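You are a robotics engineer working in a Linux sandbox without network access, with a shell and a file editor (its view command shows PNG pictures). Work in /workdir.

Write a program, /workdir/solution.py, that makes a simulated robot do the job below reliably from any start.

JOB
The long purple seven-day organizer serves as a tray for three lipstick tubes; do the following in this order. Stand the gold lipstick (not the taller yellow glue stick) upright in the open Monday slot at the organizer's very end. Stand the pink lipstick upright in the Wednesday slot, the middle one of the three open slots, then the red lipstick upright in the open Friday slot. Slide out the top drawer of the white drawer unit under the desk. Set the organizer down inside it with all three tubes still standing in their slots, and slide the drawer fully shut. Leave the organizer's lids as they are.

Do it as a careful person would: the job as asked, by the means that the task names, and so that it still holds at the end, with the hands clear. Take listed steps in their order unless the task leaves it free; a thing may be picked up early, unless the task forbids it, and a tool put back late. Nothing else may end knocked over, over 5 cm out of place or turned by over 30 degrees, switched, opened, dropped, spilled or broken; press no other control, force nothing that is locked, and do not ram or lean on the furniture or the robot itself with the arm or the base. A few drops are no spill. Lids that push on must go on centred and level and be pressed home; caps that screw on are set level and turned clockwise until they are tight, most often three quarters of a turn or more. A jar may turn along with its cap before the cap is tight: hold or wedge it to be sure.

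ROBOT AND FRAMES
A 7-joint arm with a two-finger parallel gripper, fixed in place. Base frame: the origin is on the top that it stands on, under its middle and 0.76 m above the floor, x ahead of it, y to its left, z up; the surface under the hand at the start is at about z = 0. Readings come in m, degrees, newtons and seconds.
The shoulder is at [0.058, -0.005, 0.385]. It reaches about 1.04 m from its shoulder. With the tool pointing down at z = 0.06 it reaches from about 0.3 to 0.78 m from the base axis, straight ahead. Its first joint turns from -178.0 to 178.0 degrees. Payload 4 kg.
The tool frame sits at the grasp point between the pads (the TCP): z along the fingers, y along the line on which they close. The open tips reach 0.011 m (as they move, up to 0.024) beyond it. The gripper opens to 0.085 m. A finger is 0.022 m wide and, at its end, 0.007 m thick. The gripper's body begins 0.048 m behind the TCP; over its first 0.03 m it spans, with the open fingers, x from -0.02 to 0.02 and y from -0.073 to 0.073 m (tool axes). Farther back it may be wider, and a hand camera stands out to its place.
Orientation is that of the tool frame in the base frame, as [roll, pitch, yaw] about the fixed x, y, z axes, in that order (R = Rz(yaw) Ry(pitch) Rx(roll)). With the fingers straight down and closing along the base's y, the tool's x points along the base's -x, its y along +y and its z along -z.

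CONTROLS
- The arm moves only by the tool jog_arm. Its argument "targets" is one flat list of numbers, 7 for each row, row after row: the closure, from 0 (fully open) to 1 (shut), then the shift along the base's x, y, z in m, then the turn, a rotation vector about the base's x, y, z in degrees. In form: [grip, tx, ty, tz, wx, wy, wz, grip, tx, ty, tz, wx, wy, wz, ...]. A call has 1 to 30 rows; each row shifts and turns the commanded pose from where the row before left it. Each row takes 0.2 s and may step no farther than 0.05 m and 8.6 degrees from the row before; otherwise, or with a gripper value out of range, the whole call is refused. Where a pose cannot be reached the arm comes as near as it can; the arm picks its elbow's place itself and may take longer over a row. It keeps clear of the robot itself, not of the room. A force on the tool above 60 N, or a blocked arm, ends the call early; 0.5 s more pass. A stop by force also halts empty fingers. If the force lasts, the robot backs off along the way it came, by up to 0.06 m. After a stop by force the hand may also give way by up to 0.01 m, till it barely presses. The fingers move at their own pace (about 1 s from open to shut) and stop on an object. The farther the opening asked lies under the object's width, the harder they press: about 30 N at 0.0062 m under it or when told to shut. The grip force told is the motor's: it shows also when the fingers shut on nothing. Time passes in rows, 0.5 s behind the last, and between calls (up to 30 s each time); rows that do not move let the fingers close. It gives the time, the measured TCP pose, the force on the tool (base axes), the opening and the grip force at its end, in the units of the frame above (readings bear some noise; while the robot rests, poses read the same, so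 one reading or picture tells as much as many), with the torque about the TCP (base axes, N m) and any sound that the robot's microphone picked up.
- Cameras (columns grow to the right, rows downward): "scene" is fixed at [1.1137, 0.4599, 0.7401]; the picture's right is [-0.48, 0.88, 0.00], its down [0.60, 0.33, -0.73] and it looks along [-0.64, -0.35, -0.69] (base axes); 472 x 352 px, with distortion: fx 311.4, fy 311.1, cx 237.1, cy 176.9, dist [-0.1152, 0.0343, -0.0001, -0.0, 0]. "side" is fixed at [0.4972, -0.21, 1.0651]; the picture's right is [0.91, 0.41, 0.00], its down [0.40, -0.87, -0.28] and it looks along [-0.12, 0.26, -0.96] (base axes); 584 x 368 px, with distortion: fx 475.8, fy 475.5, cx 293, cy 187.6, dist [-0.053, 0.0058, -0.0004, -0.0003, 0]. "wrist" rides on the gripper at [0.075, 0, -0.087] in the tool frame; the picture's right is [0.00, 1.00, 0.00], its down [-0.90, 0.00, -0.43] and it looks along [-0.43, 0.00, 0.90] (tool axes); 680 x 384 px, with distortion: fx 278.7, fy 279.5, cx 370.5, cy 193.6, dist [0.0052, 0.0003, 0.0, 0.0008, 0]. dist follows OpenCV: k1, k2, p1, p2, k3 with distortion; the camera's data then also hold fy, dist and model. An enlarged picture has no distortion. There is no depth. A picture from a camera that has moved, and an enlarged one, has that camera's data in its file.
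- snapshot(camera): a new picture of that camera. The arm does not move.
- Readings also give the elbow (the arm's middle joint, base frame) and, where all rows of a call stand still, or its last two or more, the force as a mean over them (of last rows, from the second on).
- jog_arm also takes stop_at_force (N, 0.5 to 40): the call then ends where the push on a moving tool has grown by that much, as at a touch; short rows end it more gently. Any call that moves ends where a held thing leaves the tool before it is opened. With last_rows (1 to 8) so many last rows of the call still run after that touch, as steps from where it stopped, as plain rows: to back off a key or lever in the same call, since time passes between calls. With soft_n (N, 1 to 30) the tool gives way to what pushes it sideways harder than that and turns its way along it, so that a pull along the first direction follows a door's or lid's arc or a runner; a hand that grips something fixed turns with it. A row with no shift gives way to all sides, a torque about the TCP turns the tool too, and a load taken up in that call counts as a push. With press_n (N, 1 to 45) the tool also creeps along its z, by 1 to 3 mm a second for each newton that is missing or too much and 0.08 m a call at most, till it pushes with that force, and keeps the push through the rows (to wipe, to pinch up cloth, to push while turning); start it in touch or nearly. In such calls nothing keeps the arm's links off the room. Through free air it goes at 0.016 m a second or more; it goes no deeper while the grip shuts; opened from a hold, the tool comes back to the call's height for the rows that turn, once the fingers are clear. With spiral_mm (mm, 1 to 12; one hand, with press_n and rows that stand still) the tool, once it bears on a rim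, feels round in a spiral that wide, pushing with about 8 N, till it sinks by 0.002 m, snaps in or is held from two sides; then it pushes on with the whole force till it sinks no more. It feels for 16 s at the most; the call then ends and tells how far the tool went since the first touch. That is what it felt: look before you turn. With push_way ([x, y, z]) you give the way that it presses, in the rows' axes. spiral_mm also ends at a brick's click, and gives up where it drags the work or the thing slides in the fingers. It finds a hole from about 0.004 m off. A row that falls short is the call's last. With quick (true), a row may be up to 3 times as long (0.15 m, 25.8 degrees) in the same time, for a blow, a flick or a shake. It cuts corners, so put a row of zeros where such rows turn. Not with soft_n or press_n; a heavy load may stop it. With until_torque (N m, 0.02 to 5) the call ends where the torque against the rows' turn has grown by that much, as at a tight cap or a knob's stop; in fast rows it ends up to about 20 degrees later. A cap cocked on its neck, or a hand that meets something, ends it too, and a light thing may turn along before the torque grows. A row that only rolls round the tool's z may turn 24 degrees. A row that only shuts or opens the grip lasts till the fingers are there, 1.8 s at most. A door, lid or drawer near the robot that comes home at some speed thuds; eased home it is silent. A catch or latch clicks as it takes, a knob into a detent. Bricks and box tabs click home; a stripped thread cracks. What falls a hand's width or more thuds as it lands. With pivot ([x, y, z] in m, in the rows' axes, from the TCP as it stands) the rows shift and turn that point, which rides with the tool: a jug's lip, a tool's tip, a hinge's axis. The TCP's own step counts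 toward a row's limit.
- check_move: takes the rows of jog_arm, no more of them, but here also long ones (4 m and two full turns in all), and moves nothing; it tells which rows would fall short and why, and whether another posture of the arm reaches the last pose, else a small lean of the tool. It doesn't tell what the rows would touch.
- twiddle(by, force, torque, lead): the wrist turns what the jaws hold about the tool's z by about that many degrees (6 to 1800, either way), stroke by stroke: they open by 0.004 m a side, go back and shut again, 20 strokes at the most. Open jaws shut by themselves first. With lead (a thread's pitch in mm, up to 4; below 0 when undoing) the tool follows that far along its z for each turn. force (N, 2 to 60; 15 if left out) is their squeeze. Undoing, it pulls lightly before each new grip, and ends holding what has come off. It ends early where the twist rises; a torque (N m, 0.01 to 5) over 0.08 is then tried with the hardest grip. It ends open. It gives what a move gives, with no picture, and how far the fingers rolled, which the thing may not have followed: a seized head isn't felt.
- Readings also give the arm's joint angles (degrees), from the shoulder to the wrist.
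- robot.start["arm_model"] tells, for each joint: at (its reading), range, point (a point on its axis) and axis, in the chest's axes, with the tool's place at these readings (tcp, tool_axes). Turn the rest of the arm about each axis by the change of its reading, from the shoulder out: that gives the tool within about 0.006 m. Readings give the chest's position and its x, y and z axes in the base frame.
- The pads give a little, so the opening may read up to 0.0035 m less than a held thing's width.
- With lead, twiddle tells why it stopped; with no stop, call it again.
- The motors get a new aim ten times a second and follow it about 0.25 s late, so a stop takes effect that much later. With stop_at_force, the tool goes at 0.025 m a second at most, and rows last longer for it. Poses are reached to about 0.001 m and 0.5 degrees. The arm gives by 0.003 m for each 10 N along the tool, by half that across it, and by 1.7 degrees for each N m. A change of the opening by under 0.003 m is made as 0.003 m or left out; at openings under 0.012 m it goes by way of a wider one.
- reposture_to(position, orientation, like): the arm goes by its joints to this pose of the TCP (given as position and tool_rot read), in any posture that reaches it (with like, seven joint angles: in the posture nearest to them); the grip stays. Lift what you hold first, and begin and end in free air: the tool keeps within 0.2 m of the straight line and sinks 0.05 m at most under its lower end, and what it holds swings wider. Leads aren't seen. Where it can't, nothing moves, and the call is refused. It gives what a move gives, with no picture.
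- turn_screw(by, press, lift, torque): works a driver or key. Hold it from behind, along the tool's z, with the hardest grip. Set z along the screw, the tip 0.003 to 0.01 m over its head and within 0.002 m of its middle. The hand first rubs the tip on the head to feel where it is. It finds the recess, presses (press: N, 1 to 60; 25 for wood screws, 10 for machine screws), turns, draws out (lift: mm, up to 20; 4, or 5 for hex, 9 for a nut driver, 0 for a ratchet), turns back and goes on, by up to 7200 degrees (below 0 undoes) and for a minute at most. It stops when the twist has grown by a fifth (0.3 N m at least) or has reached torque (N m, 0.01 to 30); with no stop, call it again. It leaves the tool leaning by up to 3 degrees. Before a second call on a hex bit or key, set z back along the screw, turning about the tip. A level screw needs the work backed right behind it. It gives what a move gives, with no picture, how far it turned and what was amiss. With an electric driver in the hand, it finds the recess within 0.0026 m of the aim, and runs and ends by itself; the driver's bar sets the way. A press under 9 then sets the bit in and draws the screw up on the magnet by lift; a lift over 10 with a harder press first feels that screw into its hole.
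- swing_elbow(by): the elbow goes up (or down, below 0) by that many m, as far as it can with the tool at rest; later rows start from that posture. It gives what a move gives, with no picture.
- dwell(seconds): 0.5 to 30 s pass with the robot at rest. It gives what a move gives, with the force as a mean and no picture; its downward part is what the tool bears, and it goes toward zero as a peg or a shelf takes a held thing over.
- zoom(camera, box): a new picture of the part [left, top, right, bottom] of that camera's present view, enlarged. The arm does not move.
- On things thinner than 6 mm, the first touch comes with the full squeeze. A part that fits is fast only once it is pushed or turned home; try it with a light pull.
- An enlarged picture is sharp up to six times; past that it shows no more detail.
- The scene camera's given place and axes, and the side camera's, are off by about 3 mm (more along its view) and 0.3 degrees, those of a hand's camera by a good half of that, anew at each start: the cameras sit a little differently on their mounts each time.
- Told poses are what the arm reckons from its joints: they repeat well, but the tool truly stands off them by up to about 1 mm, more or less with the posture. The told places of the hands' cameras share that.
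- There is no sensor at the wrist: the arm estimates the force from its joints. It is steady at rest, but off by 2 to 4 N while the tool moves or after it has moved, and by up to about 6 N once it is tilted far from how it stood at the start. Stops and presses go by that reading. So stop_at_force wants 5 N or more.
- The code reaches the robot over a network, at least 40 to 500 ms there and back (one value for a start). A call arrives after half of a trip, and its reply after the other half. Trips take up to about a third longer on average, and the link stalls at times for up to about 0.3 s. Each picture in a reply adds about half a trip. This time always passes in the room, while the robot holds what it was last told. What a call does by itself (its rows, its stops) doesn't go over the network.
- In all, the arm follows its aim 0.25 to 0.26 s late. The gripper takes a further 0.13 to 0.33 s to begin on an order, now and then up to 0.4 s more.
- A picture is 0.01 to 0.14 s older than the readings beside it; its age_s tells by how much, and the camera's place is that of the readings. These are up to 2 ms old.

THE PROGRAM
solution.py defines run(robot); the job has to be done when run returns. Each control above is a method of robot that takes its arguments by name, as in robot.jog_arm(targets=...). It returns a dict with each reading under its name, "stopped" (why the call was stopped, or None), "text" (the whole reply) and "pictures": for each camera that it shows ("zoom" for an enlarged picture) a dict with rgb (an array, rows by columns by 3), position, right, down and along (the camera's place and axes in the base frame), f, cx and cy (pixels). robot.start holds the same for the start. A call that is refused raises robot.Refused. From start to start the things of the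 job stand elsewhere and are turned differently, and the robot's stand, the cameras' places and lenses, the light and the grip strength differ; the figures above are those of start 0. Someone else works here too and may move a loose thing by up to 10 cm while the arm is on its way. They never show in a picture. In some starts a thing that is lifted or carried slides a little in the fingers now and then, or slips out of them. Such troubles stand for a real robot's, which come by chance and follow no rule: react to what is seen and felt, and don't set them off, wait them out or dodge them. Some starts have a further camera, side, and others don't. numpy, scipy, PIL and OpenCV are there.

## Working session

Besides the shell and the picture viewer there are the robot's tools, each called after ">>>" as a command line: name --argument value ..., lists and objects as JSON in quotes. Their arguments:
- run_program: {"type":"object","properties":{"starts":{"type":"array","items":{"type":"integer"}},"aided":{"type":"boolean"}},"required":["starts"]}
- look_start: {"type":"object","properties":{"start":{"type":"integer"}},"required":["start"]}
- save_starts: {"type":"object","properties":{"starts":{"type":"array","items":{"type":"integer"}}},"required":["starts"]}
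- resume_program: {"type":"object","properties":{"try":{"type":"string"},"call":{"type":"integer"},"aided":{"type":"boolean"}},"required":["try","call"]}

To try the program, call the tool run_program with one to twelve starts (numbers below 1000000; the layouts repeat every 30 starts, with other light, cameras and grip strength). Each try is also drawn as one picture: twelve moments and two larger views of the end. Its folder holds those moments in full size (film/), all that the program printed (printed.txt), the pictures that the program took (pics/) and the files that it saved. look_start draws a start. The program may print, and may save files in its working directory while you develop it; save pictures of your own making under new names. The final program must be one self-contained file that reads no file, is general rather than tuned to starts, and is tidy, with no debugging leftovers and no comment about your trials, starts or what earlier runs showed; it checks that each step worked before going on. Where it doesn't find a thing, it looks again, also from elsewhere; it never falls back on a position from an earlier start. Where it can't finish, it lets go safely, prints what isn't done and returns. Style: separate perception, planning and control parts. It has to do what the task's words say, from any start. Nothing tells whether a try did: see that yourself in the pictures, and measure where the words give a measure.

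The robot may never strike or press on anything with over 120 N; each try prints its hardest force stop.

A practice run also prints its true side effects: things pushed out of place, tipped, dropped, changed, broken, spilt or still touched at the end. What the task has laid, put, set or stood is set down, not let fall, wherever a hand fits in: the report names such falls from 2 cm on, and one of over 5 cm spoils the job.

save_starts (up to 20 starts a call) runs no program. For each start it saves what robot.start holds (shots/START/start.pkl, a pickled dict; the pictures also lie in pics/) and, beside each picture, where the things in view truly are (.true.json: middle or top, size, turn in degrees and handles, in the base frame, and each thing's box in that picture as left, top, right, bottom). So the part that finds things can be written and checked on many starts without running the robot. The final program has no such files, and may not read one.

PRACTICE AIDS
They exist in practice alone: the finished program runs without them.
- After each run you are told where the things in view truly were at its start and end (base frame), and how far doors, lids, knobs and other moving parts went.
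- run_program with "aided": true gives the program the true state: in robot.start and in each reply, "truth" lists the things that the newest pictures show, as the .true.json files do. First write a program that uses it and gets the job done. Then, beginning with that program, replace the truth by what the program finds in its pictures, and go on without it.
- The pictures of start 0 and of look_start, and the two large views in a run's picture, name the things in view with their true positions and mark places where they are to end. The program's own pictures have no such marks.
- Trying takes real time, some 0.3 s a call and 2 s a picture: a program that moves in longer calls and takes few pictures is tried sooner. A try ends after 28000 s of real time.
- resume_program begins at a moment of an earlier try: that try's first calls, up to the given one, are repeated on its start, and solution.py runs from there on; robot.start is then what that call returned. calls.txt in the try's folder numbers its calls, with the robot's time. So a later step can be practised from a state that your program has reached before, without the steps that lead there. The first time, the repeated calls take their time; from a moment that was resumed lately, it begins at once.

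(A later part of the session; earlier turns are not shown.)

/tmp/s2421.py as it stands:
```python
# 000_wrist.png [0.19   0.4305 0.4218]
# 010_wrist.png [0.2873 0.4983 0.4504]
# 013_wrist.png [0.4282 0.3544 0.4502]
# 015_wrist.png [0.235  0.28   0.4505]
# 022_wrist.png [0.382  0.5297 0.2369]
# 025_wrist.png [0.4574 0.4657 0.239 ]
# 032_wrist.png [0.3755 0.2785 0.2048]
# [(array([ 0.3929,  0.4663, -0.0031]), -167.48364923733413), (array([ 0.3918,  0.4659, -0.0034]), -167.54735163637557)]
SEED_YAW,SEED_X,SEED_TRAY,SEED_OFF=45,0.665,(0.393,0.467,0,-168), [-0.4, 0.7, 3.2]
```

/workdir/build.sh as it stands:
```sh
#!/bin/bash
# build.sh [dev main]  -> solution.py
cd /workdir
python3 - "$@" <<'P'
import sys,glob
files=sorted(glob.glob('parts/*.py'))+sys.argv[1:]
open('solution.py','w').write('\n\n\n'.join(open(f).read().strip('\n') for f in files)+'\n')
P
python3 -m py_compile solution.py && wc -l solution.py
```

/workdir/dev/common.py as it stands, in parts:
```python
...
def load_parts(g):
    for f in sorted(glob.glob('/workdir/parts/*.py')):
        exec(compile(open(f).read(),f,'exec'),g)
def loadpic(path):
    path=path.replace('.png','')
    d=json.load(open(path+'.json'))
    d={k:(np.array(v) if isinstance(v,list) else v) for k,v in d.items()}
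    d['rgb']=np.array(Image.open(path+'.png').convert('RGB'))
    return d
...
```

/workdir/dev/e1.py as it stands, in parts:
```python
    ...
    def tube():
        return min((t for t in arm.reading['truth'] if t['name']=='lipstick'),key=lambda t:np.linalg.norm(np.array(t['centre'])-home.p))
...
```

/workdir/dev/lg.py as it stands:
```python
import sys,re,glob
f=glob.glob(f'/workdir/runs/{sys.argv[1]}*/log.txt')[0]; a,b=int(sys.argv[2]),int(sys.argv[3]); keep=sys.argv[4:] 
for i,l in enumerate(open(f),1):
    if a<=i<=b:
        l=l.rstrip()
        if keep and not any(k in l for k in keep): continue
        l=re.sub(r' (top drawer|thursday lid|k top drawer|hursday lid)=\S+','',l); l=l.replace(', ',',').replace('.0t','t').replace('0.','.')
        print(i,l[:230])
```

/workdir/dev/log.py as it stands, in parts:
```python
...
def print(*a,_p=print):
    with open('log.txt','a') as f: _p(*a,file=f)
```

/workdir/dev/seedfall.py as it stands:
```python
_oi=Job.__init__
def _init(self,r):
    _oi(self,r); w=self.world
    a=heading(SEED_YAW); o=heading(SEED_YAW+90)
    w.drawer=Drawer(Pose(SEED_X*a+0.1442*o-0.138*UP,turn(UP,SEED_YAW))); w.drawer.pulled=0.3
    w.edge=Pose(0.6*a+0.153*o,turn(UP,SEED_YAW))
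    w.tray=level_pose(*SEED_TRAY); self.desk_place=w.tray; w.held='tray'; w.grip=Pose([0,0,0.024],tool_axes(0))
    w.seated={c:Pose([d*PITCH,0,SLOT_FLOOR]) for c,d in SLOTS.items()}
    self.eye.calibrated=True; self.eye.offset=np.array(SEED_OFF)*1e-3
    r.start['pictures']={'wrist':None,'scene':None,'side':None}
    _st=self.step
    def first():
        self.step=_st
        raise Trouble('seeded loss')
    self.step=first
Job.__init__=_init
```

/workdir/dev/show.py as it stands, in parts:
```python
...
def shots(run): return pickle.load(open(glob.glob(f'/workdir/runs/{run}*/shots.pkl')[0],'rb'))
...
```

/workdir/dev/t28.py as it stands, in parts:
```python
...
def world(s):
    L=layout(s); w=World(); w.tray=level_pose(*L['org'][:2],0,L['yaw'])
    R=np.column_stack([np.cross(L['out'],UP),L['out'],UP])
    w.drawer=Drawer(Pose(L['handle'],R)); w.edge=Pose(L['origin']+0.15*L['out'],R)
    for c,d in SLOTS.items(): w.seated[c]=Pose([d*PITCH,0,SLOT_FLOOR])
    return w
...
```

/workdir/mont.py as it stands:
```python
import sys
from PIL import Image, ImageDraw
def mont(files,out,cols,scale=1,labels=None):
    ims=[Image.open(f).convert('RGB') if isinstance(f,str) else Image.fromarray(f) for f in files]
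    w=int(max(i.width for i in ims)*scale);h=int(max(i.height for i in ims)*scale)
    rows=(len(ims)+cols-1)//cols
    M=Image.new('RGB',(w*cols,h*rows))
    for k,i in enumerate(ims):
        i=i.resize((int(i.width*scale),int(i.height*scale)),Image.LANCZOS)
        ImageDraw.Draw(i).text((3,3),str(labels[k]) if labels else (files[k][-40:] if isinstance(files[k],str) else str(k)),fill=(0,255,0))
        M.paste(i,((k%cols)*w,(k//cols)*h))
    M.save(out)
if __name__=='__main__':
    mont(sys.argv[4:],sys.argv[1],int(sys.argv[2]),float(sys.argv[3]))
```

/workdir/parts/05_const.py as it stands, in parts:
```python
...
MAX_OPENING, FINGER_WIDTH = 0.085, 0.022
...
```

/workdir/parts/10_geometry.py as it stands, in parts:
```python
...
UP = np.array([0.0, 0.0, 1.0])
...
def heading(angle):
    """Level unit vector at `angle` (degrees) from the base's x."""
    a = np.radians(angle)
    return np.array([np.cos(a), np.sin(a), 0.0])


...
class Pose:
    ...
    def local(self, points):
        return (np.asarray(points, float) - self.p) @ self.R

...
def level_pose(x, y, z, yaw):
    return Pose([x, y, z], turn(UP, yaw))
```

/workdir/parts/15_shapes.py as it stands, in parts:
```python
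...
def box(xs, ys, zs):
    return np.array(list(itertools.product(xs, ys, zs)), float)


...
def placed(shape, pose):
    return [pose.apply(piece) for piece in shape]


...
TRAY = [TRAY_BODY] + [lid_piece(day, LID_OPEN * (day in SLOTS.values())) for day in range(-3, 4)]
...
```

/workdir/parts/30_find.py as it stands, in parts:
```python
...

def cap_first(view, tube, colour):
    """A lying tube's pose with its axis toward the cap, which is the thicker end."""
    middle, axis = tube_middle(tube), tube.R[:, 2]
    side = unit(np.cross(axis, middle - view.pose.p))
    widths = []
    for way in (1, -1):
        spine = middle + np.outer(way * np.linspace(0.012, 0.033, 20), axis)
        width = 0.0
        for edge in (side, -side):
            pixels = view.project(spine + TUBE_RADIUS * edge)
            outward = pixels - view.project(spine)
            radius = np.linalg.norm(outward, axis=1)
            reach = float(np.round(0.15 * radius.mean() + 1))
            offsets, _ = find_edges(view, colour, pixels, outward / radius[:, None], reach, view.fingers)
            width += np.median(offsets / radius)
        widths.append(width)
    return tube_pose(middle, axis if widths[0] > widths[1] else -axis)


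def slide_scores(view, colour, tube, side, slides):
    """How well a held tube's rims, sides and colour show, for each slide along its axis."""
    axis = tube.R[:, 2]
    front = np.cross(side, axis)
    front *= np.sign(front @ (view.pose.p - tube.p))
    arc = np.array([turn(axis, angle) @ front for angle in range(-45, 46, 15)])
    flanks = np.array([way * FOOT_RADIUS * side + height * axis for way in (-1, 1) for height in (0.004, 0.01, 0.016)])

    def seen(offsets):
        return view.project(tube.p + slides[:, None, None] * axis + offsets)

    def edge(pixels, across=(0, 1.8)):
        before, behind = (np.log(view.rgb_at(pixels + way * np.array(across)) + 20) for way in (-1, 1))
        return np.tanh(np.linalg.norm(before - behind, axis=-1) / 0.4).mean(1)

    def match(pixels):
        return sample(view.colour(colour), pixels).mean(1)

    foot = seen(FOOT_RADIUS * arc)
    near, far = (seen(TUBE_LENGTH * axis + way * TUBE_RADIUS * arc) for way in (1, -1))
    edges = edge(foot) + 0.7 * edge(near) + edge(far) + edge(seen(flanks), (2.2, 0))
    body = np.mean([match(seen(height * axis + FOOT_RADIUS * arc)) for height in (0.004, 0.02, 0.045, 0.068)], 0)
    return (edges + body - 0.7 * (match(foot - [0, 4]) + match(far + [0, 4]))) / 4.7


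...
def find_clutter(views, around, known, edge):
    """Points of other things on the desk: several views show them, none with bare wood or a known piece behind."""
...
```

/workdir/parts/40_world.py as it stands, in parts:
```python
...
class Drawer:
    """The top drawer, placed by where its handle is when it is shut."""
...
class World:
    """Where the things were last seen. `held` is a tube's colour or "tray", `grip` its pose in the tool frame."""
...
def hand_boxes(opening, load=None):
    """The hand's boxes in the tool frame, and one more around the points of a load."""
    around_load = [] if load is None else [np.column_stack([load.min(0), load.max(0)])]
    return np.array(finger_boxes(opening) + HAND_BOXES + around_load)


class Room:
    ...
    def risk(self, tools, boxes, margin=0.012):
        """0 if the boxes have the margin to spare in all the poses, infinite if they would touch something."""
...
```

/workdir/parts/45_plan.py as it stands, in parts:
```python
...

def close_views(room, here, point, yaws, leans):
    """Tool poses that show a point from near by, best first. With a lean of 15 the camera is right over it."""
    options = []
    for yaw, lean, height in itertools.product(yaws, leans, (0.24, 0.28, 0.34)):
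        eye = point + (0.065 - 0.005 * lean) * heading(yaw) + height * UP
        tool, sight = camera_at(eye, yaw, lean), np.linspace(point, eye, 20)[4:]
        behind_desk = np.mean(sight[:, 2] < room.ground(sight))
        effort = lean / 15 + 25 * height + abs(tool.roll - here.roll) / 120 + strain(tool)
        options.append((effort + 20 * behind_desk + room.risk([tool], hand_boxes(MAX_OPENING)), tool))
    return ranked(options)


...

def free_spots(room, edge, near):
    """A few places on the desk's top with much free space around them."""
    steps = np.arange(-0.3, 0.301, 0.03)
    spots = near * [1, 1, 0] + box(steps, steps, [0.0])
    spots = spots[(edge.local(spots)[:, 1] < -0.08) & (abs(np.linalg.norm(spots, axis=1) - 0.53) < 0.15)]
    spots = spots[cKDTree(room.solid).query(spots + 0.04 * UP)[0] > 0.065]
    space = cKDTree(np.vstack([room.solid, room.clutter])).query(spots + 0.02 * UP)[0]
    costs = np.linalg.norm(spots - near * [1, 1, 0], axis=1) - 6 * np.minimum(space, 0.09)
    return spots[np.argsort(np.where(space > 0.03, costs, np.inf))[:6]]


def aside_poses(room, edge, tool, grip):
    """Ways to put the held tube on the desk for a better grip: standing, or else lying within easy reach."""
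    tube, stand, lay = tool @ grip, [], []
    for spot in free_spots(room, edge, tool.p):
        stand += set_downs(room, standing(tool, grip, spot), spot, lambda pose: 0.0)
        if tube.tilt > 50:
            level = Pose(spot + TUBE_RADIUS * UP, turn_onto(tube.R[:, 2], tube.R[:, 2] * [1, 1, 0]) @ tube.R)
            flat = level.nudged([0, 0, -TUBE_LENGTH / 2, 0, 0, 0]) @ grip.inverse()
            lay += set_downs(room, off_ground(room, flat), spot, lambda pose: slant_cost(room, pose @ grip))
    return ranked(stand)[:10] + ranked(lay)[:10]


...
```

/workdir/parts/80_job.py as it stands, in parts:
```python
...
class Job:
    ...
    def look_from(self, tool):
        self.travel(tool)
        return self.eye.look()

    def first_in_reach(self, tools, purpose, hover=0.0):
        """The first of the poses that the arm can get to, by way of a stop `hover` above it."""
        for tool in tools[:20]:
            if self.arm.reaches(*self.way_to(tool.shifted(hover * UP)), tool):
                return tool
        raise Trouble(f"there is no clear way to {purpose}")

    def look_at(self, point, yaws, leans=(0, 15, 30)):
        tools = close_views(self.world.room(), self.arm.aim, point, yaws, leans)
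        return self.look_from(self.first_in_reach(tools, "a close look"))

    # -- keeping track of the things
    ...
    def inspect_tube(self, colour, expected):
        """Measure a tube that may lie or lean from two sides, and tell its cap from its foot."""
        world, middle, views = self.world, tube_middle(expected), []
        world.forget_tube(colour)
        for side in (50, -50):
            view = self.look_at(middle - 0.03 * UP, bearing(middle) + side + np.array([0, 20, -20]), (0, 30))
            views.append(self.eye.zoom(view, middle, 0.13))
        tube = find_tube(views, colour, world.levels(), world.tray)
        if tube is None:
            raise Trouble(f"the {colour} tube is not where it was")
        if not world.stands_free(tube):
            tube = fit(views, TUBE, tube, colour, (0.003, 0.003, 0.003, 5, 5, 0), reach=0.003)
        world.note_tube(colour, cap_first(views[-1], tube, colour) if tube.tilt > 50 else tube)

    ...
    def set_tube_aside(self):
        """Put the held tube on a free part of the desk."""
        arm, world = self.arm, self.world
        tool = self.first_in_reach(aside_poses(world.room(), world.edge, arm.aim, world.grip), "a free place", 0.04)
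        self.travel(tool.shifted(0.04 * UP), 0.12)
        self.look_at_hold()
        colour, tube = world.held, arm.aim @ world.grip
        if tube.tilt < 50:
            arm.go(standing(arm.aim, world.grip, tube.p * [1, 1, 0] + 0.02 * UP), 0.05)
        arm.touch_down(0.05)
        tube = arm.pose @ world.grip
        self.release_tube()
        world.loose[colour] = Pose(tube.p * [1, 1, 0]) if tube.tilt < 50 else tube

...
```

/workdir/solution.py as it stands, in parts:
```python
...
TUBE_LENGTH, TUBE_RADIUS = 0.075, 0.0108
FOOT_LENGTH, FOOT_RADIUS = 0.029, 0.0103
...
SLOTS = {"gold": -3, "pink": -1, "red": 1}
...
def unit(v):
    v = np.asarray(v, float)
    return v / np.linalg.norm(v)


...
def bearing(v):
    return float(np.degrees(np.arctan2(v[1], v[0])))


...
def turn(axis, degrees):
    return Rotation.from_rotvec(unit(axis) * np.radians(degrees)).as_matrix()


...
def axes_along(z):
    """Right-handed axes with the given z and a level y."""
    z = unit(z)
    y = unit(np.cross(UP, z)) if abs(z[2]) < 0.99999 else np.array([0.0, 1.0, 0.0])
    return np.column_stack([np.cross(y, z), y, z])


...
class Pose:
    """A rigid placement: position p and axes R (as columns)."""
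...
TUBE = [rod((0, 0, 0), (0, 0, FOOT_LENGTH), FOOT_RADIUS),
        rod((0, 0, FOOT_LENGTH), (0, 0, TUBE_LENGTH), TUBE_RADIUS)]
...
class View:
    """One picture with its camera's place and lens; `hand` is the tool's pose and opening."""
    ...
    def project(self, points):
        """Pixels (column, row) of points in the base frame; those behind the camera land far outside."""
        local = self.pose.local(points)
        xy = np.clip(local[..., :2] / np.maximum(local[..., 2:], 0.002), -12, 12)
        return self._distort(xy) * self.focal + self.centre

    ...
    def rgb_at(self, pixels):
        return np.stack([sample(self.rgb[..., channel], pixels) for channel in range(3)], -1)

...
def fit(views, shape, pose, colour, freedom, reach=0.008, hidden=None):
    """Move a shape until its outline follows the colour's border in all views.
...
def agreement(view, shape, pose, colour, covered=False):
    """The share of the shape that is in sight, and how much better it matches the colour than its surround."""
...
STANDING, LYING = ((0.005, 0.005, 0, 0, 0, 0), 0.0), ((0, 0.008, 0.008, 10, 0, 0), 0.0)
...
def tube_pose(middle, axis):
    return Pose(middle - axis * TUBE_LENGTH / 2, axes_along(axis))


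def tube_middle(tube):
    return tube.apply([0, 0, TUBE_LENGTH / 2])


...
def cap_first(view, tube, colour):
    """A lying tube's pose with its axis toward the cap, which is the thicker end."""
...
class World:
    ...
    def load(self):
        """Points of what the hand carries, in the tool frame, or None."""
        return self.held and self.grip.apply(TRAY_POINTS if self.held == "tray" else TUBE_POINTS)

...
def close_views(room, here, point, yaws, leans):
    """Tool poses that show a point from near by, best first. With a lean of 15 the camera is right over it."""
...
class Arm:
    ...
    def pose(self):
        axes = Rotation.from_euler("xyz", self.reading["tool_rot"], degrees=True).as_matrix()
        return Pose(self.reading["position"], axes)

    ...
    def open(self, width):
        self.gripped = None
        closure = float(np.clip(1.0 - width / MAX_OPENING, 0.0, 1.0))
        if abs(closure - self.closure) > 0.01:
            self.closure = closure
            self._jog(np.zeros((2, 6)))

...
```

```bash
cd /workdir && python3 - <<'P'
def sub(f,a,b,n=1):
    s=open(f).read(); assert s.count(a)==n,(f,a,s.count(a)); open(f,'w').write(s.replace(a,b))
J='parts/80_job.py'
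sub(J,'''        tools = close_views(self.world.room(), self.arm.aim, point, yaws, leans)
        return self.look_from(self.first_in_reach(tools, "a close look"))
''','''        """A close view with the hand turned to one of the yaws or, failing those, away from the robot."""
        room, here = self.world.room(), self.arm.aim
        asked, plain = (close_views(room, here, point, ways, leans) for ways in (yaws, [bearing(point)]))
        return self.look_from(self.first_in_reach(asked[:14] + plain, "a close look"))
''')
P
./build.sh; cat dev/common.py | head -40; grep -l cap_first dev/*.py
cat > dev/cap2.py <<'P'
import sys,pickle,glob; sys.path.insert(0,'/workdir')
from solution import *
D=[]
for f in sorted(glob.glob('/workdir/runs/*/shots.pkl')):
    try: S=pickle.load(open(f,'rb'))
    except Exception: continue
    for i,s in enumerate(S):
        if not isinstance(s,dict) or not str(s.get('tag','')).startswith('inspect_tube') or s['pic']['f']<400: continue
        T=s.get('truth') or []
        B=[t for t in T if t['name']=='lipstick' and t['tilt']>50 and t['tilt']<130]; C=[np.array(t['centre']) for t in T if t['name']=='lipstick cap']
        for b in B:
            c=[x for x in C if np.linalg.norm(x-b['centre'])<0.023]
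            if c: D.append((f.split('/')[-2],i,s,np.array(b['centre']),unit(c[0]-b['centre'])))
pickle.dump(D,open('/tmp/lying.pkl','wb')); print(len(D),sorted({d[0] for d in D}))
P
python3 dev/cap2.py
```

```text
1861 solution.py
import glob,json,pickle,sys,os
import numpy as np
from PIL import Image
sys.path.insert(0,'/workdir')
from mont import mont
def load_parts(g):
    for f in sorted(glob.glob('/workdir/parts/*.py')):
        exec(compile(open(f).read(),f,'exec'),g)
def loadpic(path):
    path=path.replace('.png','')
    d=json.load(open(path+'.json'))
    d={k:(np.array(v) if isinstance(v,list) else v) for k,v in d.items()}
    d['rgb']=np.array(Image.open(path+'.png').convert('RGB'))
    return d
def start(s): return pickle.load(open(f'/workdir/shots/{s}/start.pkl','rb'))
def truth(s):
    T={}
    for f in glob.glob(f'/workdir/shots/{s}/pics/*.true.json'):
        for t in json.load(open(f))['things']:
            T.setdefault(t['name'],[])
            if t.get('centre',t.get('top')) not in [u.get('centre',u.get('top')) for u in T[t['name']]]: T[t['name']].append(t)
    return T
def onplane(p,uv,n,d):
    r=p['along']+p['right']*(uv[0]-p['cx'])/p['f']+p['down']*(uv[1]-p['cy'])/p['f']
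    n=np.array(n,float); return p['position']+r*(d-n@p['position'])/(n@r)
np.set_printoptions(precision=4,suppress=True,linewidth=160)
def layout(s):
    """true desk frame (origin under handle centre at y=0), organizer xy/yaw, lipsticks"""
    T=truth(s%30); s=s%30
    o=T['pill organizer'][0]
    out=np.array([0,1.,0]) if s not in (17,21) else np.array([-1,1.,0])/2**.5
    along=np.cross(out,[0,0,1.])
    ref={'gold':(-0.275,-0.05),'pink':(-0.115,-0.06),'red':(-0.295,0.04)}
    ls=[np.array(t['centre'])*[1,1,0] for t in T['lipstick']]
    best=None
    for n,(x,y) in ref.items():
        org=ls[0]-x*along-y*out
        P={m:org+a*along+b*out for m,(a,b) in ref.items()}
        e=sum(min(np.linalg.norm(l-p) for p in P.values()) for l in ls)
        if best is None or e<best[0]: best=(e,org,P)
dev/t13.py
dev/t23.py
dev/wrap.py
258 ['018_start1', '018_start2', '019_start0', '025_start11', '025_start6', '026_start11', '028_start11', '029_start16', '072_start2421', '074_start2421', '075_start2421']
```

```bash
cd /workdir && cat > dev/cap3.py <<'P'
import sys,pickle; sys.path.insert(0,'/workdir')
from solution import *
D=pickle.load(open('/tmp/lying.pkl','rb'))
def seam(view,tube):
    middle, axis = tube_middle(tube), tube.R[:, 2]
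    front = unit(np.cross(np.cross(axis, view.pose.p - middle), axis))
    arc = TUBE_RADIUS * np.array([turn(axis, angle) @ front for angle in range(-40, 41, 10)])
    depths=[]
    for way in (1,-1):
        stations = way * (FOOT_LENGTH - TUBE_LENGTH / 2 + np.arange(-0.005, 0.005, 0.00025))
        shades = np.log(view.rgb_at(view.project(middle + stations[:, None, None] * axis + arc)).sum(-1) + 20)
        depths.append(np.median(np.minimum(shades[:-12], shades[12:]) - shades[6:-6], 1).max())
    return depths
n=0;bad=[0,0];M=[]
for run,i,s,c,ax in D:
    pic=dict(s['pic'],rgb=cv2.imdecode(s['pic']['png'],1)); tool=Pose(s['p'],s['R'])
    v=View(dict(pic,position=pic['position']-tool.R@s['off']),(tool,s['width']))
    t=Pose(c-0.033*ax,axes_along(ax)); u=v.project(tube_middle(t))
    if np.abs(u/[v.width,v.height]-0.5).max()>0.15: continue
    col=max(SLOTS,key=lambda k:agreement(v,TUBE,t,k)[1])
    for flip in (1,-1):
        g=fit([v],TUBE,tube_pose(tube_middle(t),flip*ax),col,LYING[0],reach=0.006)
        a=cap_first(v,g,col).R[:,2]@ax>0; d=seam(v,g)[::flip]; n+=1; bad[0]+=not a; bad[1]+=d[0]<d[1]; M.append(d)
        if not a or d[0]<d[1]+0.05: print(run,i,col,flip,a,np.round(d,2))
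print(n,bad,np.percentile(M,[0,5,50,95,100],axis=0).round(2).T)
P
python3 dev/cap3.py
```

```text
025_start11 30 pink 1 False [0.19 0.  ]
025_start11 30 pink -1 False [0.21 0.  ]
025_start11 32 pink 1 True [0. 0.]
025_start11 32 pink -1 True [0.01 0.  ]
230 [2, np.int64(0)] [[ 0.    0.29  0.67  0.85  0.91]
 [-0.01 -0.01  0.    0.01  0.02]]
```

```bash
cd /workdir && python3 - <<'P'
F='parts/30_find.py'; s=open(F).read(); a=s.index('def cap_first'); b=s.index('def slide_scores')
s=s[:a]+'''def seam_depth(view, tube):
    """How dark a ring runs round the tube where its cap should meet its foot."""
    axis = tube.R[:, 2]
    front = unit(np.cross(np.cross(axis, view.pose.p - tube.p), axis))
    arc = TUBE_RADIUS * np.array([turn(axis, angle) @ front for angle in range(-40, 41, 10)])
    stations = FOOT_LENGTH + np.arange(-0.005, 0.005, 0.00025)
    shades = np.log(view.rgb_at(view.project(tube.p + stations[:, None, None] * axis + arc)).sum(-1) + 20)
    return np.median(np.minimum(shades[:-12], shades[12:]) - shades[6:-6], 1).max()


def cap_first(views, tube):
    """A lying tube's pose with its axis toward the cap, which is its longer part."""
    ways = [tube_pose(tube_middle(tube), way * tube.R[:, 2]) for way in (1, -1)]
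    return max(ways, key=lambda pose: sum(seam_depth(view, pose) for view in views))


'''+s[b:]
open(F,'w').write(s)
J='parts/80_job.py'; s=open(J).read(); assert 'cap_first(views[-1], tube, colour)' in s
open(J,'w').write(s.replace('cap_first(views[-1], tube, colour)','cap_first(views, tube)'))
P
./build.sh /tmp/s2421.py dev/seedfall.py dev/wrap.py
```

```text
1954 solution.py
```

>>> resume_program --try "071_start2421" --call 165 --aided true

```text
start 2421: the program ran to its end; ended at 1501 s after 778 calls; force stops 0; side effects: lipstick tipped; lipstick tipped; gold lipstick tipped; picture: runs/076_start2421/film.png
truly, at the start (base frame, m): lipstick middle [0.311, 0.24, 0.033], turned 45.0 degrees; pill organizer Monday cell top [0.484, 0.487, 0.004], turned -168.0 degrees; lipstick middle [0.431, 0.346, 0.033], turned 45.0 degrees; pill organizer Wednesday cell top [0.424, 0.473, 0.004], turned -168.0 degrees; lipstick middle [0.233, 0.29, 0.033], turned 45.0 degrees; pill organizer Friday cell top [0.363, 0.46, 0.004], turned -168.0 degrees; desk top drawer middle [0.563, 0.378, -0.171], slid to 0.0 (shut 0.0, open 0.447); pill organizer middle [0.393, 0.467, 0.01], turned -168.0 degrees; pill organizer friday lid middle [0.37, 0.427, 0.039], turned to 125.0 degrees (shut 0.0, open 125.0); pill organizer sunday lid middle [0.302, 0.449, 0.022], turned to -0.0 degrees (shut 0.0, open 125.0); lipstick cap middle [0.233, 0.29, 0.052], turned 45.0 degrees; pill organizer saturday lid middle [0.332, 0.456, 0.022], turned to -0.0 degrees (shut 0.0, open 125.0); lipstick cap middle [0.431, 0.346, 0.052], turned 45.0 degrees; pill organizer wednesday lid middle [0.431, 0.44, 0.039], turned to 125.0 degrees (shut 0.0, open 125.0); pill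 organizer thursday lid middle [0.393, 0.47, 0.022], turned to -0.0 degrees (shut 0.0, open 125.0); lipstick cap middle [0.311, 0.24, 0.052], turned 45.0 degrees
truly, at the end (base frame, m): lipstick middle [0.334, 0.719, -0.196], turned -137.0 degrees; pill organizer Monday cell top [0.484, 0.488, 0.004], turned -168.0 degrees; lipstick middle [0.213, 0.683, -0.196], turned -157.0 degrees; pill organizer Wednesday cell top [0.423, 0.475, 0.004], turned -168.0 degrees; lipstick middle [0.248, 0.582, -0.196], turned -134.0 degrees; pill organizer Friday cell top [0.363, 0.462, 0.004], turned -168.0 degrees; desk top drawer middle [0.35, 0.59, -0.171], slid to 0.3 (shut 0.0, open 0.447); pill organizer middle [0.393, 0.468, 0.01], turned -168.0 degrees; desk pedestal drawer1 top [0.394, 0.546, -0.206], turned -135.0 degrees; pill organizer sunday lid middle [0.302, 0.452, 0.022], turned to -0.0 degrees (shut 0.0, open 125.0); pill organizer saturday lid middle [0.332, 0.458, 0.022], turned to -0.0 degrees (shut 0.0, open 125.0); pill organizer thursday lid middle [0.392, 0.471, 0.022], turned to 0.0 degrees (shut 0.0, open 125.0); pill organizer friday lid middle [0.37, 0.429, 0.039], turned to 125.0 degrees (shut 0.0, open 125.0); pill organizer wednesday lid middle [0.431, 0.442, 0.039], turned to 125.0 degrees (shut 0.0, open 125.0); pill organizer tuesday lid middle [0.453, 0.484, 0.022], turned to -0.0 degrees (shut 0.0, open 125.0); pill organizer monday lid middle [0.491, 0.455, 0.039], turned to 125.0 degrees (shut 0.0, open 125.0)
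truly, parts that move: desk top drawer slides from 0 (shut) to 447 (open) mm: 0 at the start, 0 to 364.6 on the way, 300 at the end; pill organizer friday lid turns from 0 (shut) to 125 (open) degrees: 125 at the start, 125 to 125 on the way, 125 at the end; pill organizer sunday lid turns from 0 (shut) to 125 (open) degrees: -0 at the start, -0 to -0 on the way, -0 at the end; pill organizer saturday lid turns from 0 (shut) to 125 (open) degrees: -0 at the start, -0 to -0 on the way, -0 at the end; pill organizer wednesday lid turns from 0 (shut) to 125 (open) degrees: 125 at the start, 125 to 125 on the way, 125 at the end; pill organizer thursday lid turns from 0 (shut) to 125 (open) degrees: -0 at the start, -0 to 20.1 on the way, 0 at the end; pill organizer tuesday lid turns from 0 (shut) to 125 (open) degrees: -0 at the start, -0 to -0 on the way, -0 at the end; pill organizer monday lid turns from 0 (shut) to 125 (open) degrees: 125 at the start, 125 to 125 on the way, 125 at the end
Trouble: seeded loss
Trouble: there is no clear way to a free place
Trouble: there is no clear way to a free place
Trouble: there is no clear way to a free place
Trouble: there is no clear way to a free place
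Trouble: there is no room for the hand at [0.411 0.64  0.002]
Trouble: there is no room for the hand at [0.411 0.64  0.002]
Trouble: there is no room for the hand at [0.41  0.64  0.002]
Trouble: there is no room for the hand at [0.411 0.64  0.002]
Trouble: there is no room for the hand at [0.411 0.64  0.002]
Trouble: there is no room for the hand at [0.41  0.64  0.002]
Not done: standing the gold tube in its slot, standing the pink tube in its slot, standing the red tube in its slot, putting the organizer in the drawer, shutting the drawer on it.
```

```bash
cd /workdir && python3 dev/lg.py 076 1 2000 '##' | cut -c1-60 | head -7; python3 dev/lg.py 076 196 226 | cut -c1-150
```

```text
1 ## Trouble: seeded loss
220 ## Trouble: there is no clear way to a free place
327 ## Trouble: there is no clear way to a free place
421 ## Trouble: there is no clear way to a free place
513 ## Trouble: there is no clear way to a free place
571 ## Trouble: there is no room for the hand at [.411 .64  
625 ## Trouble: there is no room for the hand at [.411 .64  
196     unreachable ([324.5,70.0,-32.2] y65.1 t18.0)
197     unreachable ([324.5,70.0,27.8] y65.1 t18.0)
198 571 look_at<inspect_tube 7 [.2841,.6136,.3498] [180,-30,65] F [1,0,1] w .0461 0 [70,30,-2,84,7,36,-11]
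199 574 look_at<inspect_tube 11 [.2844,.612,.0023] [180,-30,65] F [0,0,-1] w .0461 0 [75,65,6,93,7,-8,-16]
200   PIC 28  TRUE lips[.326,.713,-.196]y-133t90 lips[.213,.683,-.196]y-157t90 lips[.248,.582,-.196]y-134t90 pill[.393,.468,.01]y-168t0
201   PIC 29  TRUE lips[.326,.713,-.196]y-133t90 lips[.213,.683,-.196]y-157t90 lips[.248,.582,-.196]y-134t90 pill[.393,.468,.01]y-168t0
202 575 look_at<inspect_tube 2 [.2846,.6118,.0226] [180,-30,65] F [1,0,0] w .0461 0 [75,62,6,94,8,-6,-16]
203 577 look_at<inspect_tube 6 [.241,.6482,.0213] [-180,-30,35] F [0,0,0] w .0461 0 [101,70,32,81,-18,16,-43]
204 578 look_at<inspect_tube 5 [.2413,.648,-.0973] [180,-30,35] F [0,0,0] w .0461 0 [101,85,31,72,-20,12,-47]
205   PIC 30  TRUE lips[.326,.713,-.196]y-133t90 lips[.213,.683,-.196]y-157t90 lips[.248,.582,-.196]y-134t90 pill[.393,.468,.01]y-168t0
206   PIC 31  TRUE lips[.326,.713,-.196]y-133t90 lips[.213,.683,-.196]y-157t90 lips[.248,.582,-.196]y-134t90 pill[.393,.468,.01]y-168t0
207     find_tube ['gold'] ([355.4,683.2,-195.2] y.0 t9.0) 1.7s
208     cap_first  ([302.0,735.8,-197.8] y-44.8 t87.0) .0s
209 583 hover_over_tube<take_tube 2 [.2412,.6477,-.0972] [-180,-30,35] F [0,0,0] w .0288 0 [100,85,31,72,-20,12,-47]
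210 587 hover_over_tube<take_tube 16 [.3343,.6997,-.0972] [164,-11,140] F [0,0,-1] w .0288 0 [58,90,-26,44,31,32,60]
211 588 hover_over_tube<take_tube 2 [.3343,.6997,-.1126] [165,-12,139] F [0,-1,0] w .0288 0 [58,92,-26,42,31,33,60]
212   PIC 32  TRUE lips[.326,.713,-.196]y-133t90 lips[.213,.683,-.196]y-157t90 lips[.248,.582,-.196]y-134t90 pill[.393,.468,.01]y-168t0
213     follow_tube ['gold'] ([302.1,735.7,-197.8] y-44.8 t87.0) .1s
214 589 take_tube<seat_tube 3 [.3341,.6996,-.1215] [165,-12,139] F [1,0,0] w .0288 0 [58,93,-26,41,31,32,60]
215 592 take_tube<seat_tube 13 [.3337,.6987,-.1726] [165,-12,139] F [0,-1,-1] w .0288 0 [59,100,-27,32,30,33,64]
216 594 take_tube<seat_tube 2 [.3343,.6993,-.1707] [165,-11,139] F [1,-1,1] w .0204 17 [59,100,-27,32,30,33,64]
217 596 take_tube<seat_tube 6 [.3349,.6996,-.131] [165,-11,139] F [0,0,-2] w .0204 18 [58,94,-26,39,31,33,61]
218   PIC 33  TRUE lips[.329,.715,-.156]y-133t90 lips[.213,.683,-.196]y-157t90 lips[.248,.582,-.196]y-134t90 pill[.393,.468,.01]y-168t0
219     held_tube ['gold'] ([304.9,738.2,-157.3] y-44.8 t87.0) .0s
220 ## Trouble: there is no clear way to a free place
221 601 let_go<recover_NEAR1 63 [.3344,.7,-.1711] [165,-11,139] F [1,0,1] w .0209 18 [60,100,-27,32,30,34,64] ['stopped in row 11: the force on the to
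222 602 let_go<recover 2 [.3346,.7,-.1712] [165,-11,139] F [1,0,0] w .0377 0 [60,100,-27,32,30,34,64]
223 609 let_go<recover 30 [.3351,.7001,.16] [165,-12,139] F [1,0,-1] w .0377 0 [55,65,-29,52,26,50,59]
224 614 look_at_drawer<read_drawer 15 [.0004,.7399,.159] [-180,-30,45] F [0,1,-1] w .0377 0 [108,63,9,55,23,49,-74]
225 616 look_at_drawer<read_drawer 6 [-.0008,.7413,.0295] [180,-30,45] F [1,0,-1] w .0377 0 [108,75,7,53,30,41,-83]
226   PIC 34  TRUE lips[.327,.714,-.196]y-133t90 lips[.213,.683,-.196]y-157t90 lips[.248,.582,-.196]y-134t90 pill[.393,.468,.01]y-168t0
```

```bash
cd /workdir && grep -h find_clutter runs/0[4-7]*/log.txt | awk '{print $2}' | head -60 | tr '\n' ' '; cat > dev/fs.py <<'P'
import sys,pickle,glob; sys.path.insert(0,'/workdir/dev')
from common import *; load_parts(globals())
S=pickle.load(open(glob.glob('/workdir/runs/076*/shots.pkl')[0],'rb'))
def V(s):
    pic=dict(s['pic'],rgb=cv2.imdecode(s['pic']['png'],1)); tool=Pose(s['p'],s['R'])
    return View(dict(pic,position=pic['position']-tool.R@s['off']),(tool,s['width']))
I=[i for i,s in enumerate(S) if s['tag']=='survey'][:3]; print(I)
w=World(); a=heading(45); o=heading(135)
w.drawer=Drawer(Pose(0.665*a+0.1442*o-0.138*UP,turn(UP,45))); w.drawer.pulled=0.3; w.edge=Pose(0.6*a+0.153*o,turn(UP,45)); w.tray=level_pose(.393,.468,0,-168)
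fx=sorted(glob.glob('/workdir/runs/076*/pics/*s[ci][ed]*.png')); print([f[-14:] for f in fx][:8])
w.clutter=find_clutter([V(S[i]) for i in I]+[View(loadpic(f)) for f in fx[2:4]],w.tray.p,placed(TRAY,w.tray),w.edge); print(len(w.clutter))
im=np.full((500,500,3),255,np.uint8); px=lambda p:(int(450-p[1]*500),int(480-p[0]*500))
for p in w.clutter[np.argsort(w.clutter[:,2])]: cv2.circle(im,px(p),2,(int(200-800*p[2]),)*3,-1)
for p in w.room().solid: cv2.circle(im,px(p),1,(200,0,200),-1)
for near,c in ((np.array([.335,.7,-.13]),(255,0,0)),(w.tray.p,(0,160,0))):
    F=free_spots(w.room(),w.edge,near); print(F[:,:2].round(2).tolist())
    for p in F: cv2.circle(im,px(p),4,c,-1)
Image.fromarray(im).save('/tmp/fs.png')
P
python3 dev/fs.py
```

```text
n=1865 n=1812 n=7778 n=8539 n=2017 n=16071 n=15972 n=16216 n=16149 n=15707 n=15976 n=16227 n=16619 n=15729 n=16010 n=15739 n=15841 n=17051 n=15303 n=15966 n=15814 n=15216 n=15926 n=15692 n=15655 n=15429 n=15833 n=15341 n=15645 n=15774 n=15747 n=15416 n=16084 [12, 13, 14]
['/326_scene.png', 's/327_side.png', '/438_scene.png', 's/439_side.png', '/542_scene.png', 's/543_side.png', '/632_scene.png', 's/633_side.png']
15417
[]
[[0.33, 0.32], [0.36, 0.32], [0.3, 0.32], [0.39, 0.35], [0.33, 0.29], [0.3, 0.29]]
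```

View /tmp/fs.png

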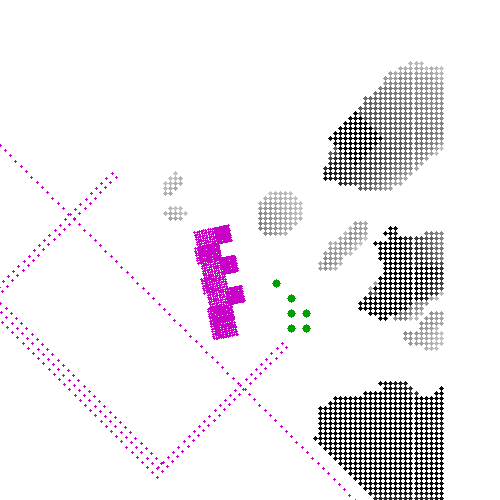

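```bash
cd /workdir && python3 - <<'P'
def sub(f,a,b,n=1):
    s=open(f).read(); assert s.count(a)==n,(f,a,s.count(a)); open(f,'w').write(s.replace(a,b))
J='parts/80_job.py'; P='parts/45_plan.py'
sub(P,'''def free_spots(room, edge, near):
    """A few places on the desk's top with much free space around them."""
    steps = np.arange(-0.3, 0.301, 0.03)
    spots = near * [1, 1, 0] + box(steps, steps, [0.0])
    spots = spots[(edge.local(spots)''','''def free_spots(world, near):
    """A few places on the desk's top with much free space around them."""
    room, steps = world.room(), np.arange(-0.3, 0.301, 0.03)
    spots = world.tray.p * [1, 1, 0] + box(steps, steps, [0.0])
    spots = spots[(world.edge.local(spots)''')
sub(P,'def aside_poses(room, edge, tool, grip):','def aside_poses(world, tool):')
sub(P,'''    tube, stand, lay = tool @ grip, [], []
    for spot in free_spots(room, edge, tool.p):''','''    room, grip = world.room(), world.grip
    tube, stand, lay = tool @ grip, [], []
    for spot in free_spots(world, tool.p):''')
sub(J,'aside_poses(world.room(), world.edge, arm.aim, world.grip)','aside_poses(world, arm.aim)')
sub(P,'def close_views(room, here, point, yaws, leans):','def close_views(room, here, opening, point, yaws, leans):')
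sub(P,'room.risk([tool], hand_boxes(MAX_OPENING)), tool))','room.risk([tool], hand_boxes(opening)), tool))')
sub(J,'''        room, here = self.world.room(), self.arm.aim
        asked, plain = (close_views(room, here, point, ways, leans)''','''        room, arm = self.world.room(), self.arm
        asked, plain = (close_views(room, arm.aim, arm.width, point, ways, leans)''')
P
./build.sh /tmp/s2421.py dev/seedfall.py dev/wrap.py
```

```text
1955 solution.py
```

>>> resume_program --try "071_start2421" --call 165 --aided true

```text
start 2421: the program ran to its end; ended at 1641 s after 769 calls; force stops 0; side effects: lipstick tipped; lipstick tipped; gold lipstick tipped; pill week was dropped, not set down; pill organizer was let fall 20 cm into its place; picture: runs/077_start2421/film.png
truly, at the start (base frame, m): lipstick middle [0.311, 0.24, 0.033], turned 45.0 degrees; pill organizer Monday cell top [0.484, 0.487, 0.004], turned -168.0 degrees; lipstick middle [0.431, 0.346, 0.033], turned 45.0 degrees; pill organizer Wednesday cell top [0.424, 0.473, 0.004], turned -168.0 degrees; lipstick middle [0.233, 0.29, 0.033], turned 45.0 degrees; pill organizer Friday cell top [0.363, 0.46, 0.004], turned -168.0 degrees; desk top drawer middle [0.563, 0.378, -0.171], slid to 0.0 (shut 0.0, open 0.447); pill organizer middle [0.393, 0.467, 0.01], turned -168.0 degrees; pill organizer friday lid middle [0.37, 0.427, 0.039], turned to 125.0 degrees (shut 0.0, open 125.0); pill organizer sunday lid middle [0.302, 0.449, 0.022], turned to -0.0 degrees (shut 0.0, open 125.0); lipstick cap middle [0.233, 0.29, 0.052], turned 45.0 degrees; pill organizer saturday lid middle [0.332, 0.456, 0.022], turned to -0.0 degrees (shut 0.0, open 125.0); lipstick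 cap middle [0.431, 0.346, 0.052], turned 45.0 degrees; pill organizer wednesday lid middle [0.431, 0.44, 0.039], turned to 125.0 degrees (shut 0.0, open 125.0); pill organizer thursday lid middle [0.393, 0.47, 0.022], turned to -0.0 degrees (shut 0.0, open 125.0); lipstick cap middle [0.311, 0.24, 0.052], turned 45.0 degrees
truly, at the end (base frame, m): lipstick middle [0.176, 0.85, -0.196], turned -71.0 degrees; pill organizer Monday cell top [0.31, 0.714, -0.191], turned -96.0 degrees; lipstick middle [0.163, 0.82, -0.196], turned -66.0 degrees; pill organizer Wednesday cell top [0.303, 0.652, -0.19], turned -96.0 degrees; lipstick middle [0.153, 0.618, -0.196], turned -127.0 degrees; pill organizer Friday cell top [0.296, 0.591, -0.19], turned -96.0 degrees; desk top drawer middle [0.265, 0.675, -0.171], slid to 0.4203 (shut 0.0, open 0.447); pill organizer middle [0.299, 0.622, -0.184], turned -96.0 degrees; desk pedestal drawer1 top [0.309, 0.631, -0.206], turned -135.0 degrees; crumpled paper middle [0.525, 0.633, 0.023], turned 85.0 degrees; eraser middle [0.538, 0.551, 0.006], turned -105.0 degrees; pill organizer friday lid middle [0.329, 0.588, -0.154], turned to 125.0 degrees (shut 0.0, open 125.0); pill organizer wednesday lid middle [0.336, 0.649, -0.154], turned to 125.0 degrees (shut 0.0, open 125.0); pill organizer monday lid middle [0.343, 0.711, -0.155], turned to 125.0 degrees (shut 0.0, open 125.0); crumpled paper middle [0.58, 0.693, 0.023], turned 45.0 degrees; pill organizer thursday lid middle [0.296, 0.622, -0.172], turned to -0.0 degrees (shut 0.0, open 125.0)
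truly, parts that move: desk top drawer slides from 0 (shut) to 447 (open) mm: 0 at the start, 0 to 420.3 on the way, 420.3 at the end; pill organizer friday lid turns from 0 (shut) to 125 (open) degrees: 125 at the start, 125 to 125 on the way, 125 at the end; pill organizer sunday lid turns from 0 (shut) to 125 (open) degrees: -0 at the start, -0 to -0 on the way, -0 at the end; pill organizer saturday lid turns from 0 (shut) to 125 (open) degrees: -0 at the start, -0 to -0 on the way, -0 at the end; pill organizer wednesday lid turns from 0 (shut) to 125 (open) degrees: 125 at the start, 125 to 125 on the way, 125 at the end; pill organizer thursday lid turns from 0 (shut) to 125 (open) degrees: -0 at the start, -0 to 20.1 on the way, -0 at the end; pill organizer tuesday lid turns from 0 (shut) to 125 (open) degrees: -0 at the start, -0 to -0 on the way, -0 at the end; pill organizer monday lid turns from 0 (shut) to 125 (open) degrees: 125 at the start, 125 to 125 on the way, 125 at the end
Trouble: seeded loss
Trouble: the pink tube is not where it was
Trouble: the fingers have lost what they held
Trouble: there is no clear way to the organizer
Trouble: there is no clear way to the organizer
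Trouble: there is no clear way to the organizer
Trouble: there is no clear way to the organizer
Trouble: there is no clear way to the organizer
Trouble: there is no clear way to the organizer
Trouble: there is no clear way to the organizer
Trouble: there is no clear way to the organizer
Not done: standing the gold tube in its slot, standing the pink tube in its slot, standing the red tube in its slot, shutting the drawer on it.
```

```bash
cd /workdir; python3 dev/lg.py 077 1 2000 '##' | cut -c1-70 | head -6; awk '{print NR,$2}' runs/077*/log.txt | grep -E "insert_tube|set_tube_aside|take_tray|set_tray_down" | sed 's/_NEAR.*//;s/_CLUT.*//' | uniq -f1 | grep -vE "release|hover|lower" | tr '\n' ' '
```

```text
1 ## Trouble: seeded loss
322 ## Trouble: the pink tube is not where it was
625 ## Trouble: the fingers have lost what they held
748 ## Trouble: there is no clear way to the organizer
767 ## Trouble: there is no clear way to the organizer
786 ## Trouble: there is no clear way to the organizer
106 grip_tray<take_tray 113 take_tray<fetch_tray 116 set_tray_down<fetch_tray 222 set_tube_aside<seat_tube 261 insert_tube<seat_tube 299 set_tube_aside<seat_tube 416 set_tube_aside<seat_tube 455 insert_tube<seat_tube 494 set_tube_aside<seat_tube 532 set_tube_aside<seat_tube 571 insert_tube<seat_tube 613 grip_tray<take_tray 621 take_tray 624 set_tray_down 747 grip_tray<take_tray 
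```

View /workdir/runs/077_start2421/film.png

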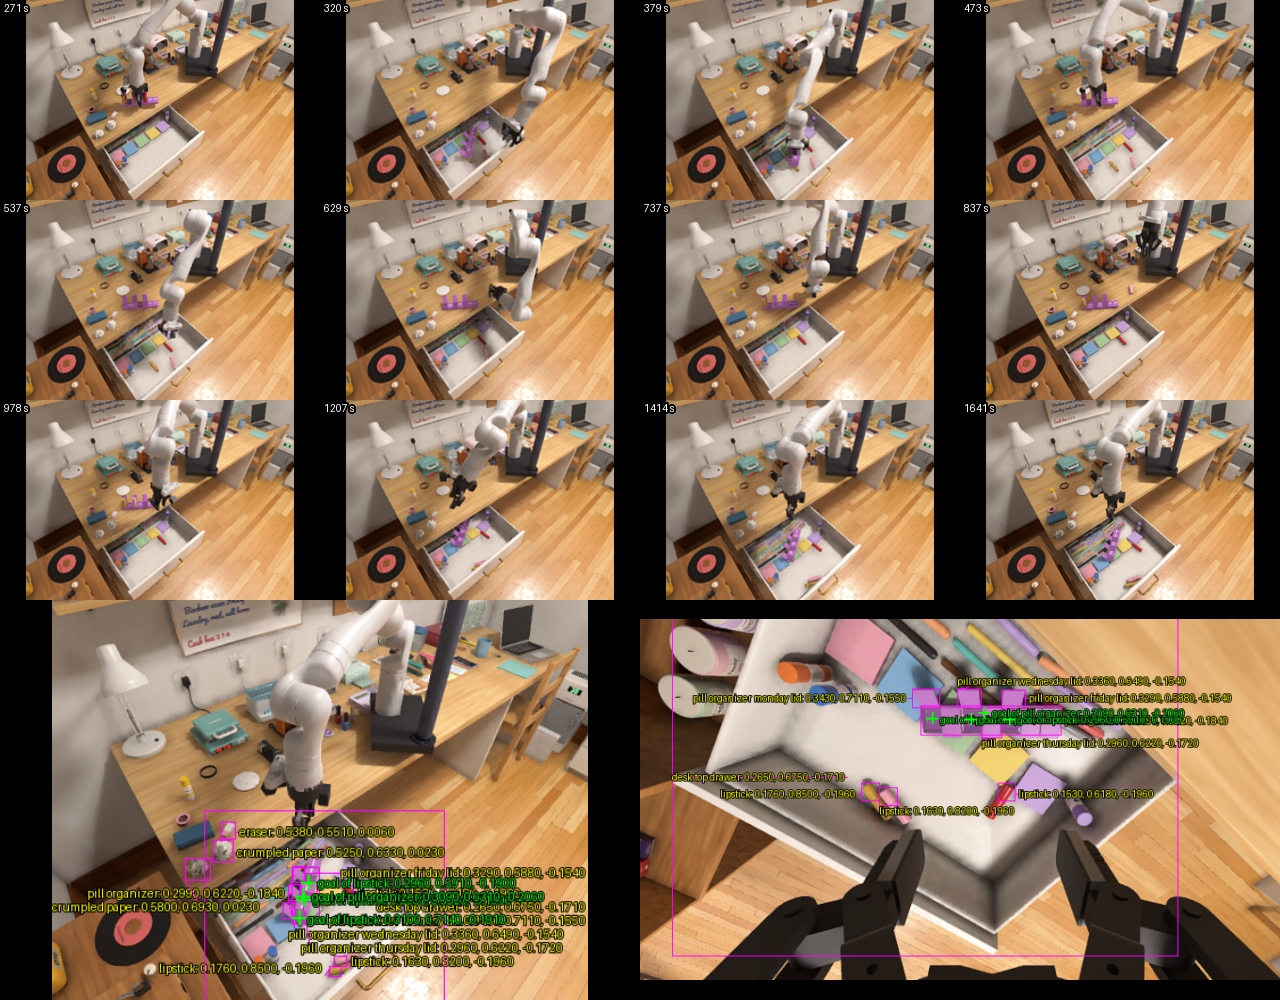

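```bash
cd /workdir && python3 dev/lg.py 077 617 631 | cut -c1-230; python3 dev/lg.py 077 738 748 | cut -c1-170; sed -n '160,167p' runs/071_start2421/calls.txt | cut -c1-260; head -3 runs/072*/log.txt | cut -c1-200
```

```text
617     find_tray  ([393.4,466.1,.6] y-167.9 t.0) 1.0s
618 1178 grip_tray<take_tray 2 [.394,.4678,.1097] [180,0,12] F [0,0,1] w .0665 0 [62,54,13,78,-14,48,-33]
619 1183 grip_tray<take_tray_NEAR0 20 [.3921,.4677,.0246] [-180,0,12] F [0,-1,0] w .0665 0 [60,63,11,78,-16,40,-31]
620 1185 grip_tray<take_tray_NEAR0 2 [.392,.4676,.0246] [-180,0,12] F [0,-2,1] w .0461 30 [60,63,11,78,-15,40,-31]
621 1186 take_tray 6 [.3932,.4687,.0553] [180,0,12] F [0,0,-2] w .0461 30 [61,60,13,78,-16,44,-31]
622   PIC 109  TRUE lips[.486,.486,.067]y-81t0 lips[.425,.473,.067]y-174t0 lips[.365,.459,.068]y151t0 pill[.395,.466,.041]y-168t0
623     held_tray  ([395.1,466.1,31.2] y-167.9 t.5) .3s
624 1190 set_tray_down 16 [.2607,.5546,.0545] [-180,0,35] F [0,0,1] w .0343 0 [74,61,8,75,-10,45,-27] ['heard: thud,thud,thud','stopped in row 11: the held thing left the tool; the commanded pose is']
625 ## Trouble: the fingers have lost what they held
626 1193 let_go<recover 2 [.2606,.5546,.0547] [-180,0,35] F [0,0,1] w .0624 0 [74,61,8,75,-10,45,-27]
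627 1195 let_go<recover 11 [.2609,.5543,.1603] [-180,0,35] F [1,-1,-1] w .0624 0 [74,51,9,73,-9,56,-29]
628 1199 look_at_drawer<read_drawer 11 [-.0005,.7409,.1595] [180,-30,45] F [-1,1,-2] w .0624 0 [109,63,9,54,23,50,-73]
629 1201 look_at_drawer<read_drawer 6 [-.0003,.7411,.0294] [-180,-30,45] F [-1,1,0] w .0624 0 [108,75,8,53,29,40,-82]
630   PIC 110  TRUE lips[.26,.766,-.196]y-71t90 lips[.248,.735,-.196]y-66t90 lips[.237,.534,-.196]y-127t90 pill[.384,.537,-.184]y-96t1
631     drawer_travel  .3008 .4s
738 1350 straighten<draw_out 12 [.3708,.643,.2496] [180,-30,15] F [-1,1,1] w .0461 0 [80,53,11,60,21,53,-70]
739 1351 straighten<draw_out 5 [.3714,.6422,.3507] [180,-30,15] F [-1,0,0] w .0461 0 [79,48,10,51,20,66,-64]
740 1354 straighten<draw_out 9 [.2496,.4334,.3498] [180,-30,15] F [-1,1,0] w .0461 0 [81,18,-4,104,38,53,-91]
741 1359 REPOSTURE True [.25,.433,.35] [64,25,-4,85,2,70,-8] None
742 1362 look_at<inspect_tray 11 [.2924,.6217,.3502] [-180,0,-6] F [0,1,-1] w .0461 0 [71,56,10,26,-9,98,-73]
743 1366 look_at<inspect_tray 13 [.292,.6214,-.0529] [-180,0,-6] F [0,0,0] w .0461 0 [73,81,10,48,-12,52,-70]
744   PIC 131  TRUE lips[.176,.85,-.196]y-71t90 lips[.163,.82,-.196]y-66t90 lips[.153,.618,-.196]y-127t90 pill[.299,.622,-.184]y-96t1
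745     find_tray  ([297.7,621.9,-195.3] y-96.6 t.0) 2.6s
746     lid_angle  .0000 .0s
747 1370 grip_tray<take_tray 2 [.2921,.6213,-.0525] [-180,0,-6] F [0,1,0] w .066 0 [73,81,10,48,-12,52,-70]
748 ## Trouble: there is no clear way to the organizer
160 263.6 s jog_arm
161 268.2 s jog_arm
162 269.8 s jog_arm
163 271.5 s jog_arm
164 271.6 s snapshot
165 274.2 s jog_arm
166 275.7 s dwell
167 277.1 s jog_arm
## Trouble: seeded loss
278 let_go<recover 11 [0.2871, 0.5376, 0.1605] [-180, 0, 31] F [1, 0, -1] w 0.0341 0 [72, 51, 10, 75, -9, 55, -30] 
282 look_at_drawer<read_drawer 11 [-0.0013, 0.7411, 0.1597] [180, -30, 45] F [1, 0, 0] w 0.0341 0 [109, 63, 10, 54, 23, 50, -74] 
```

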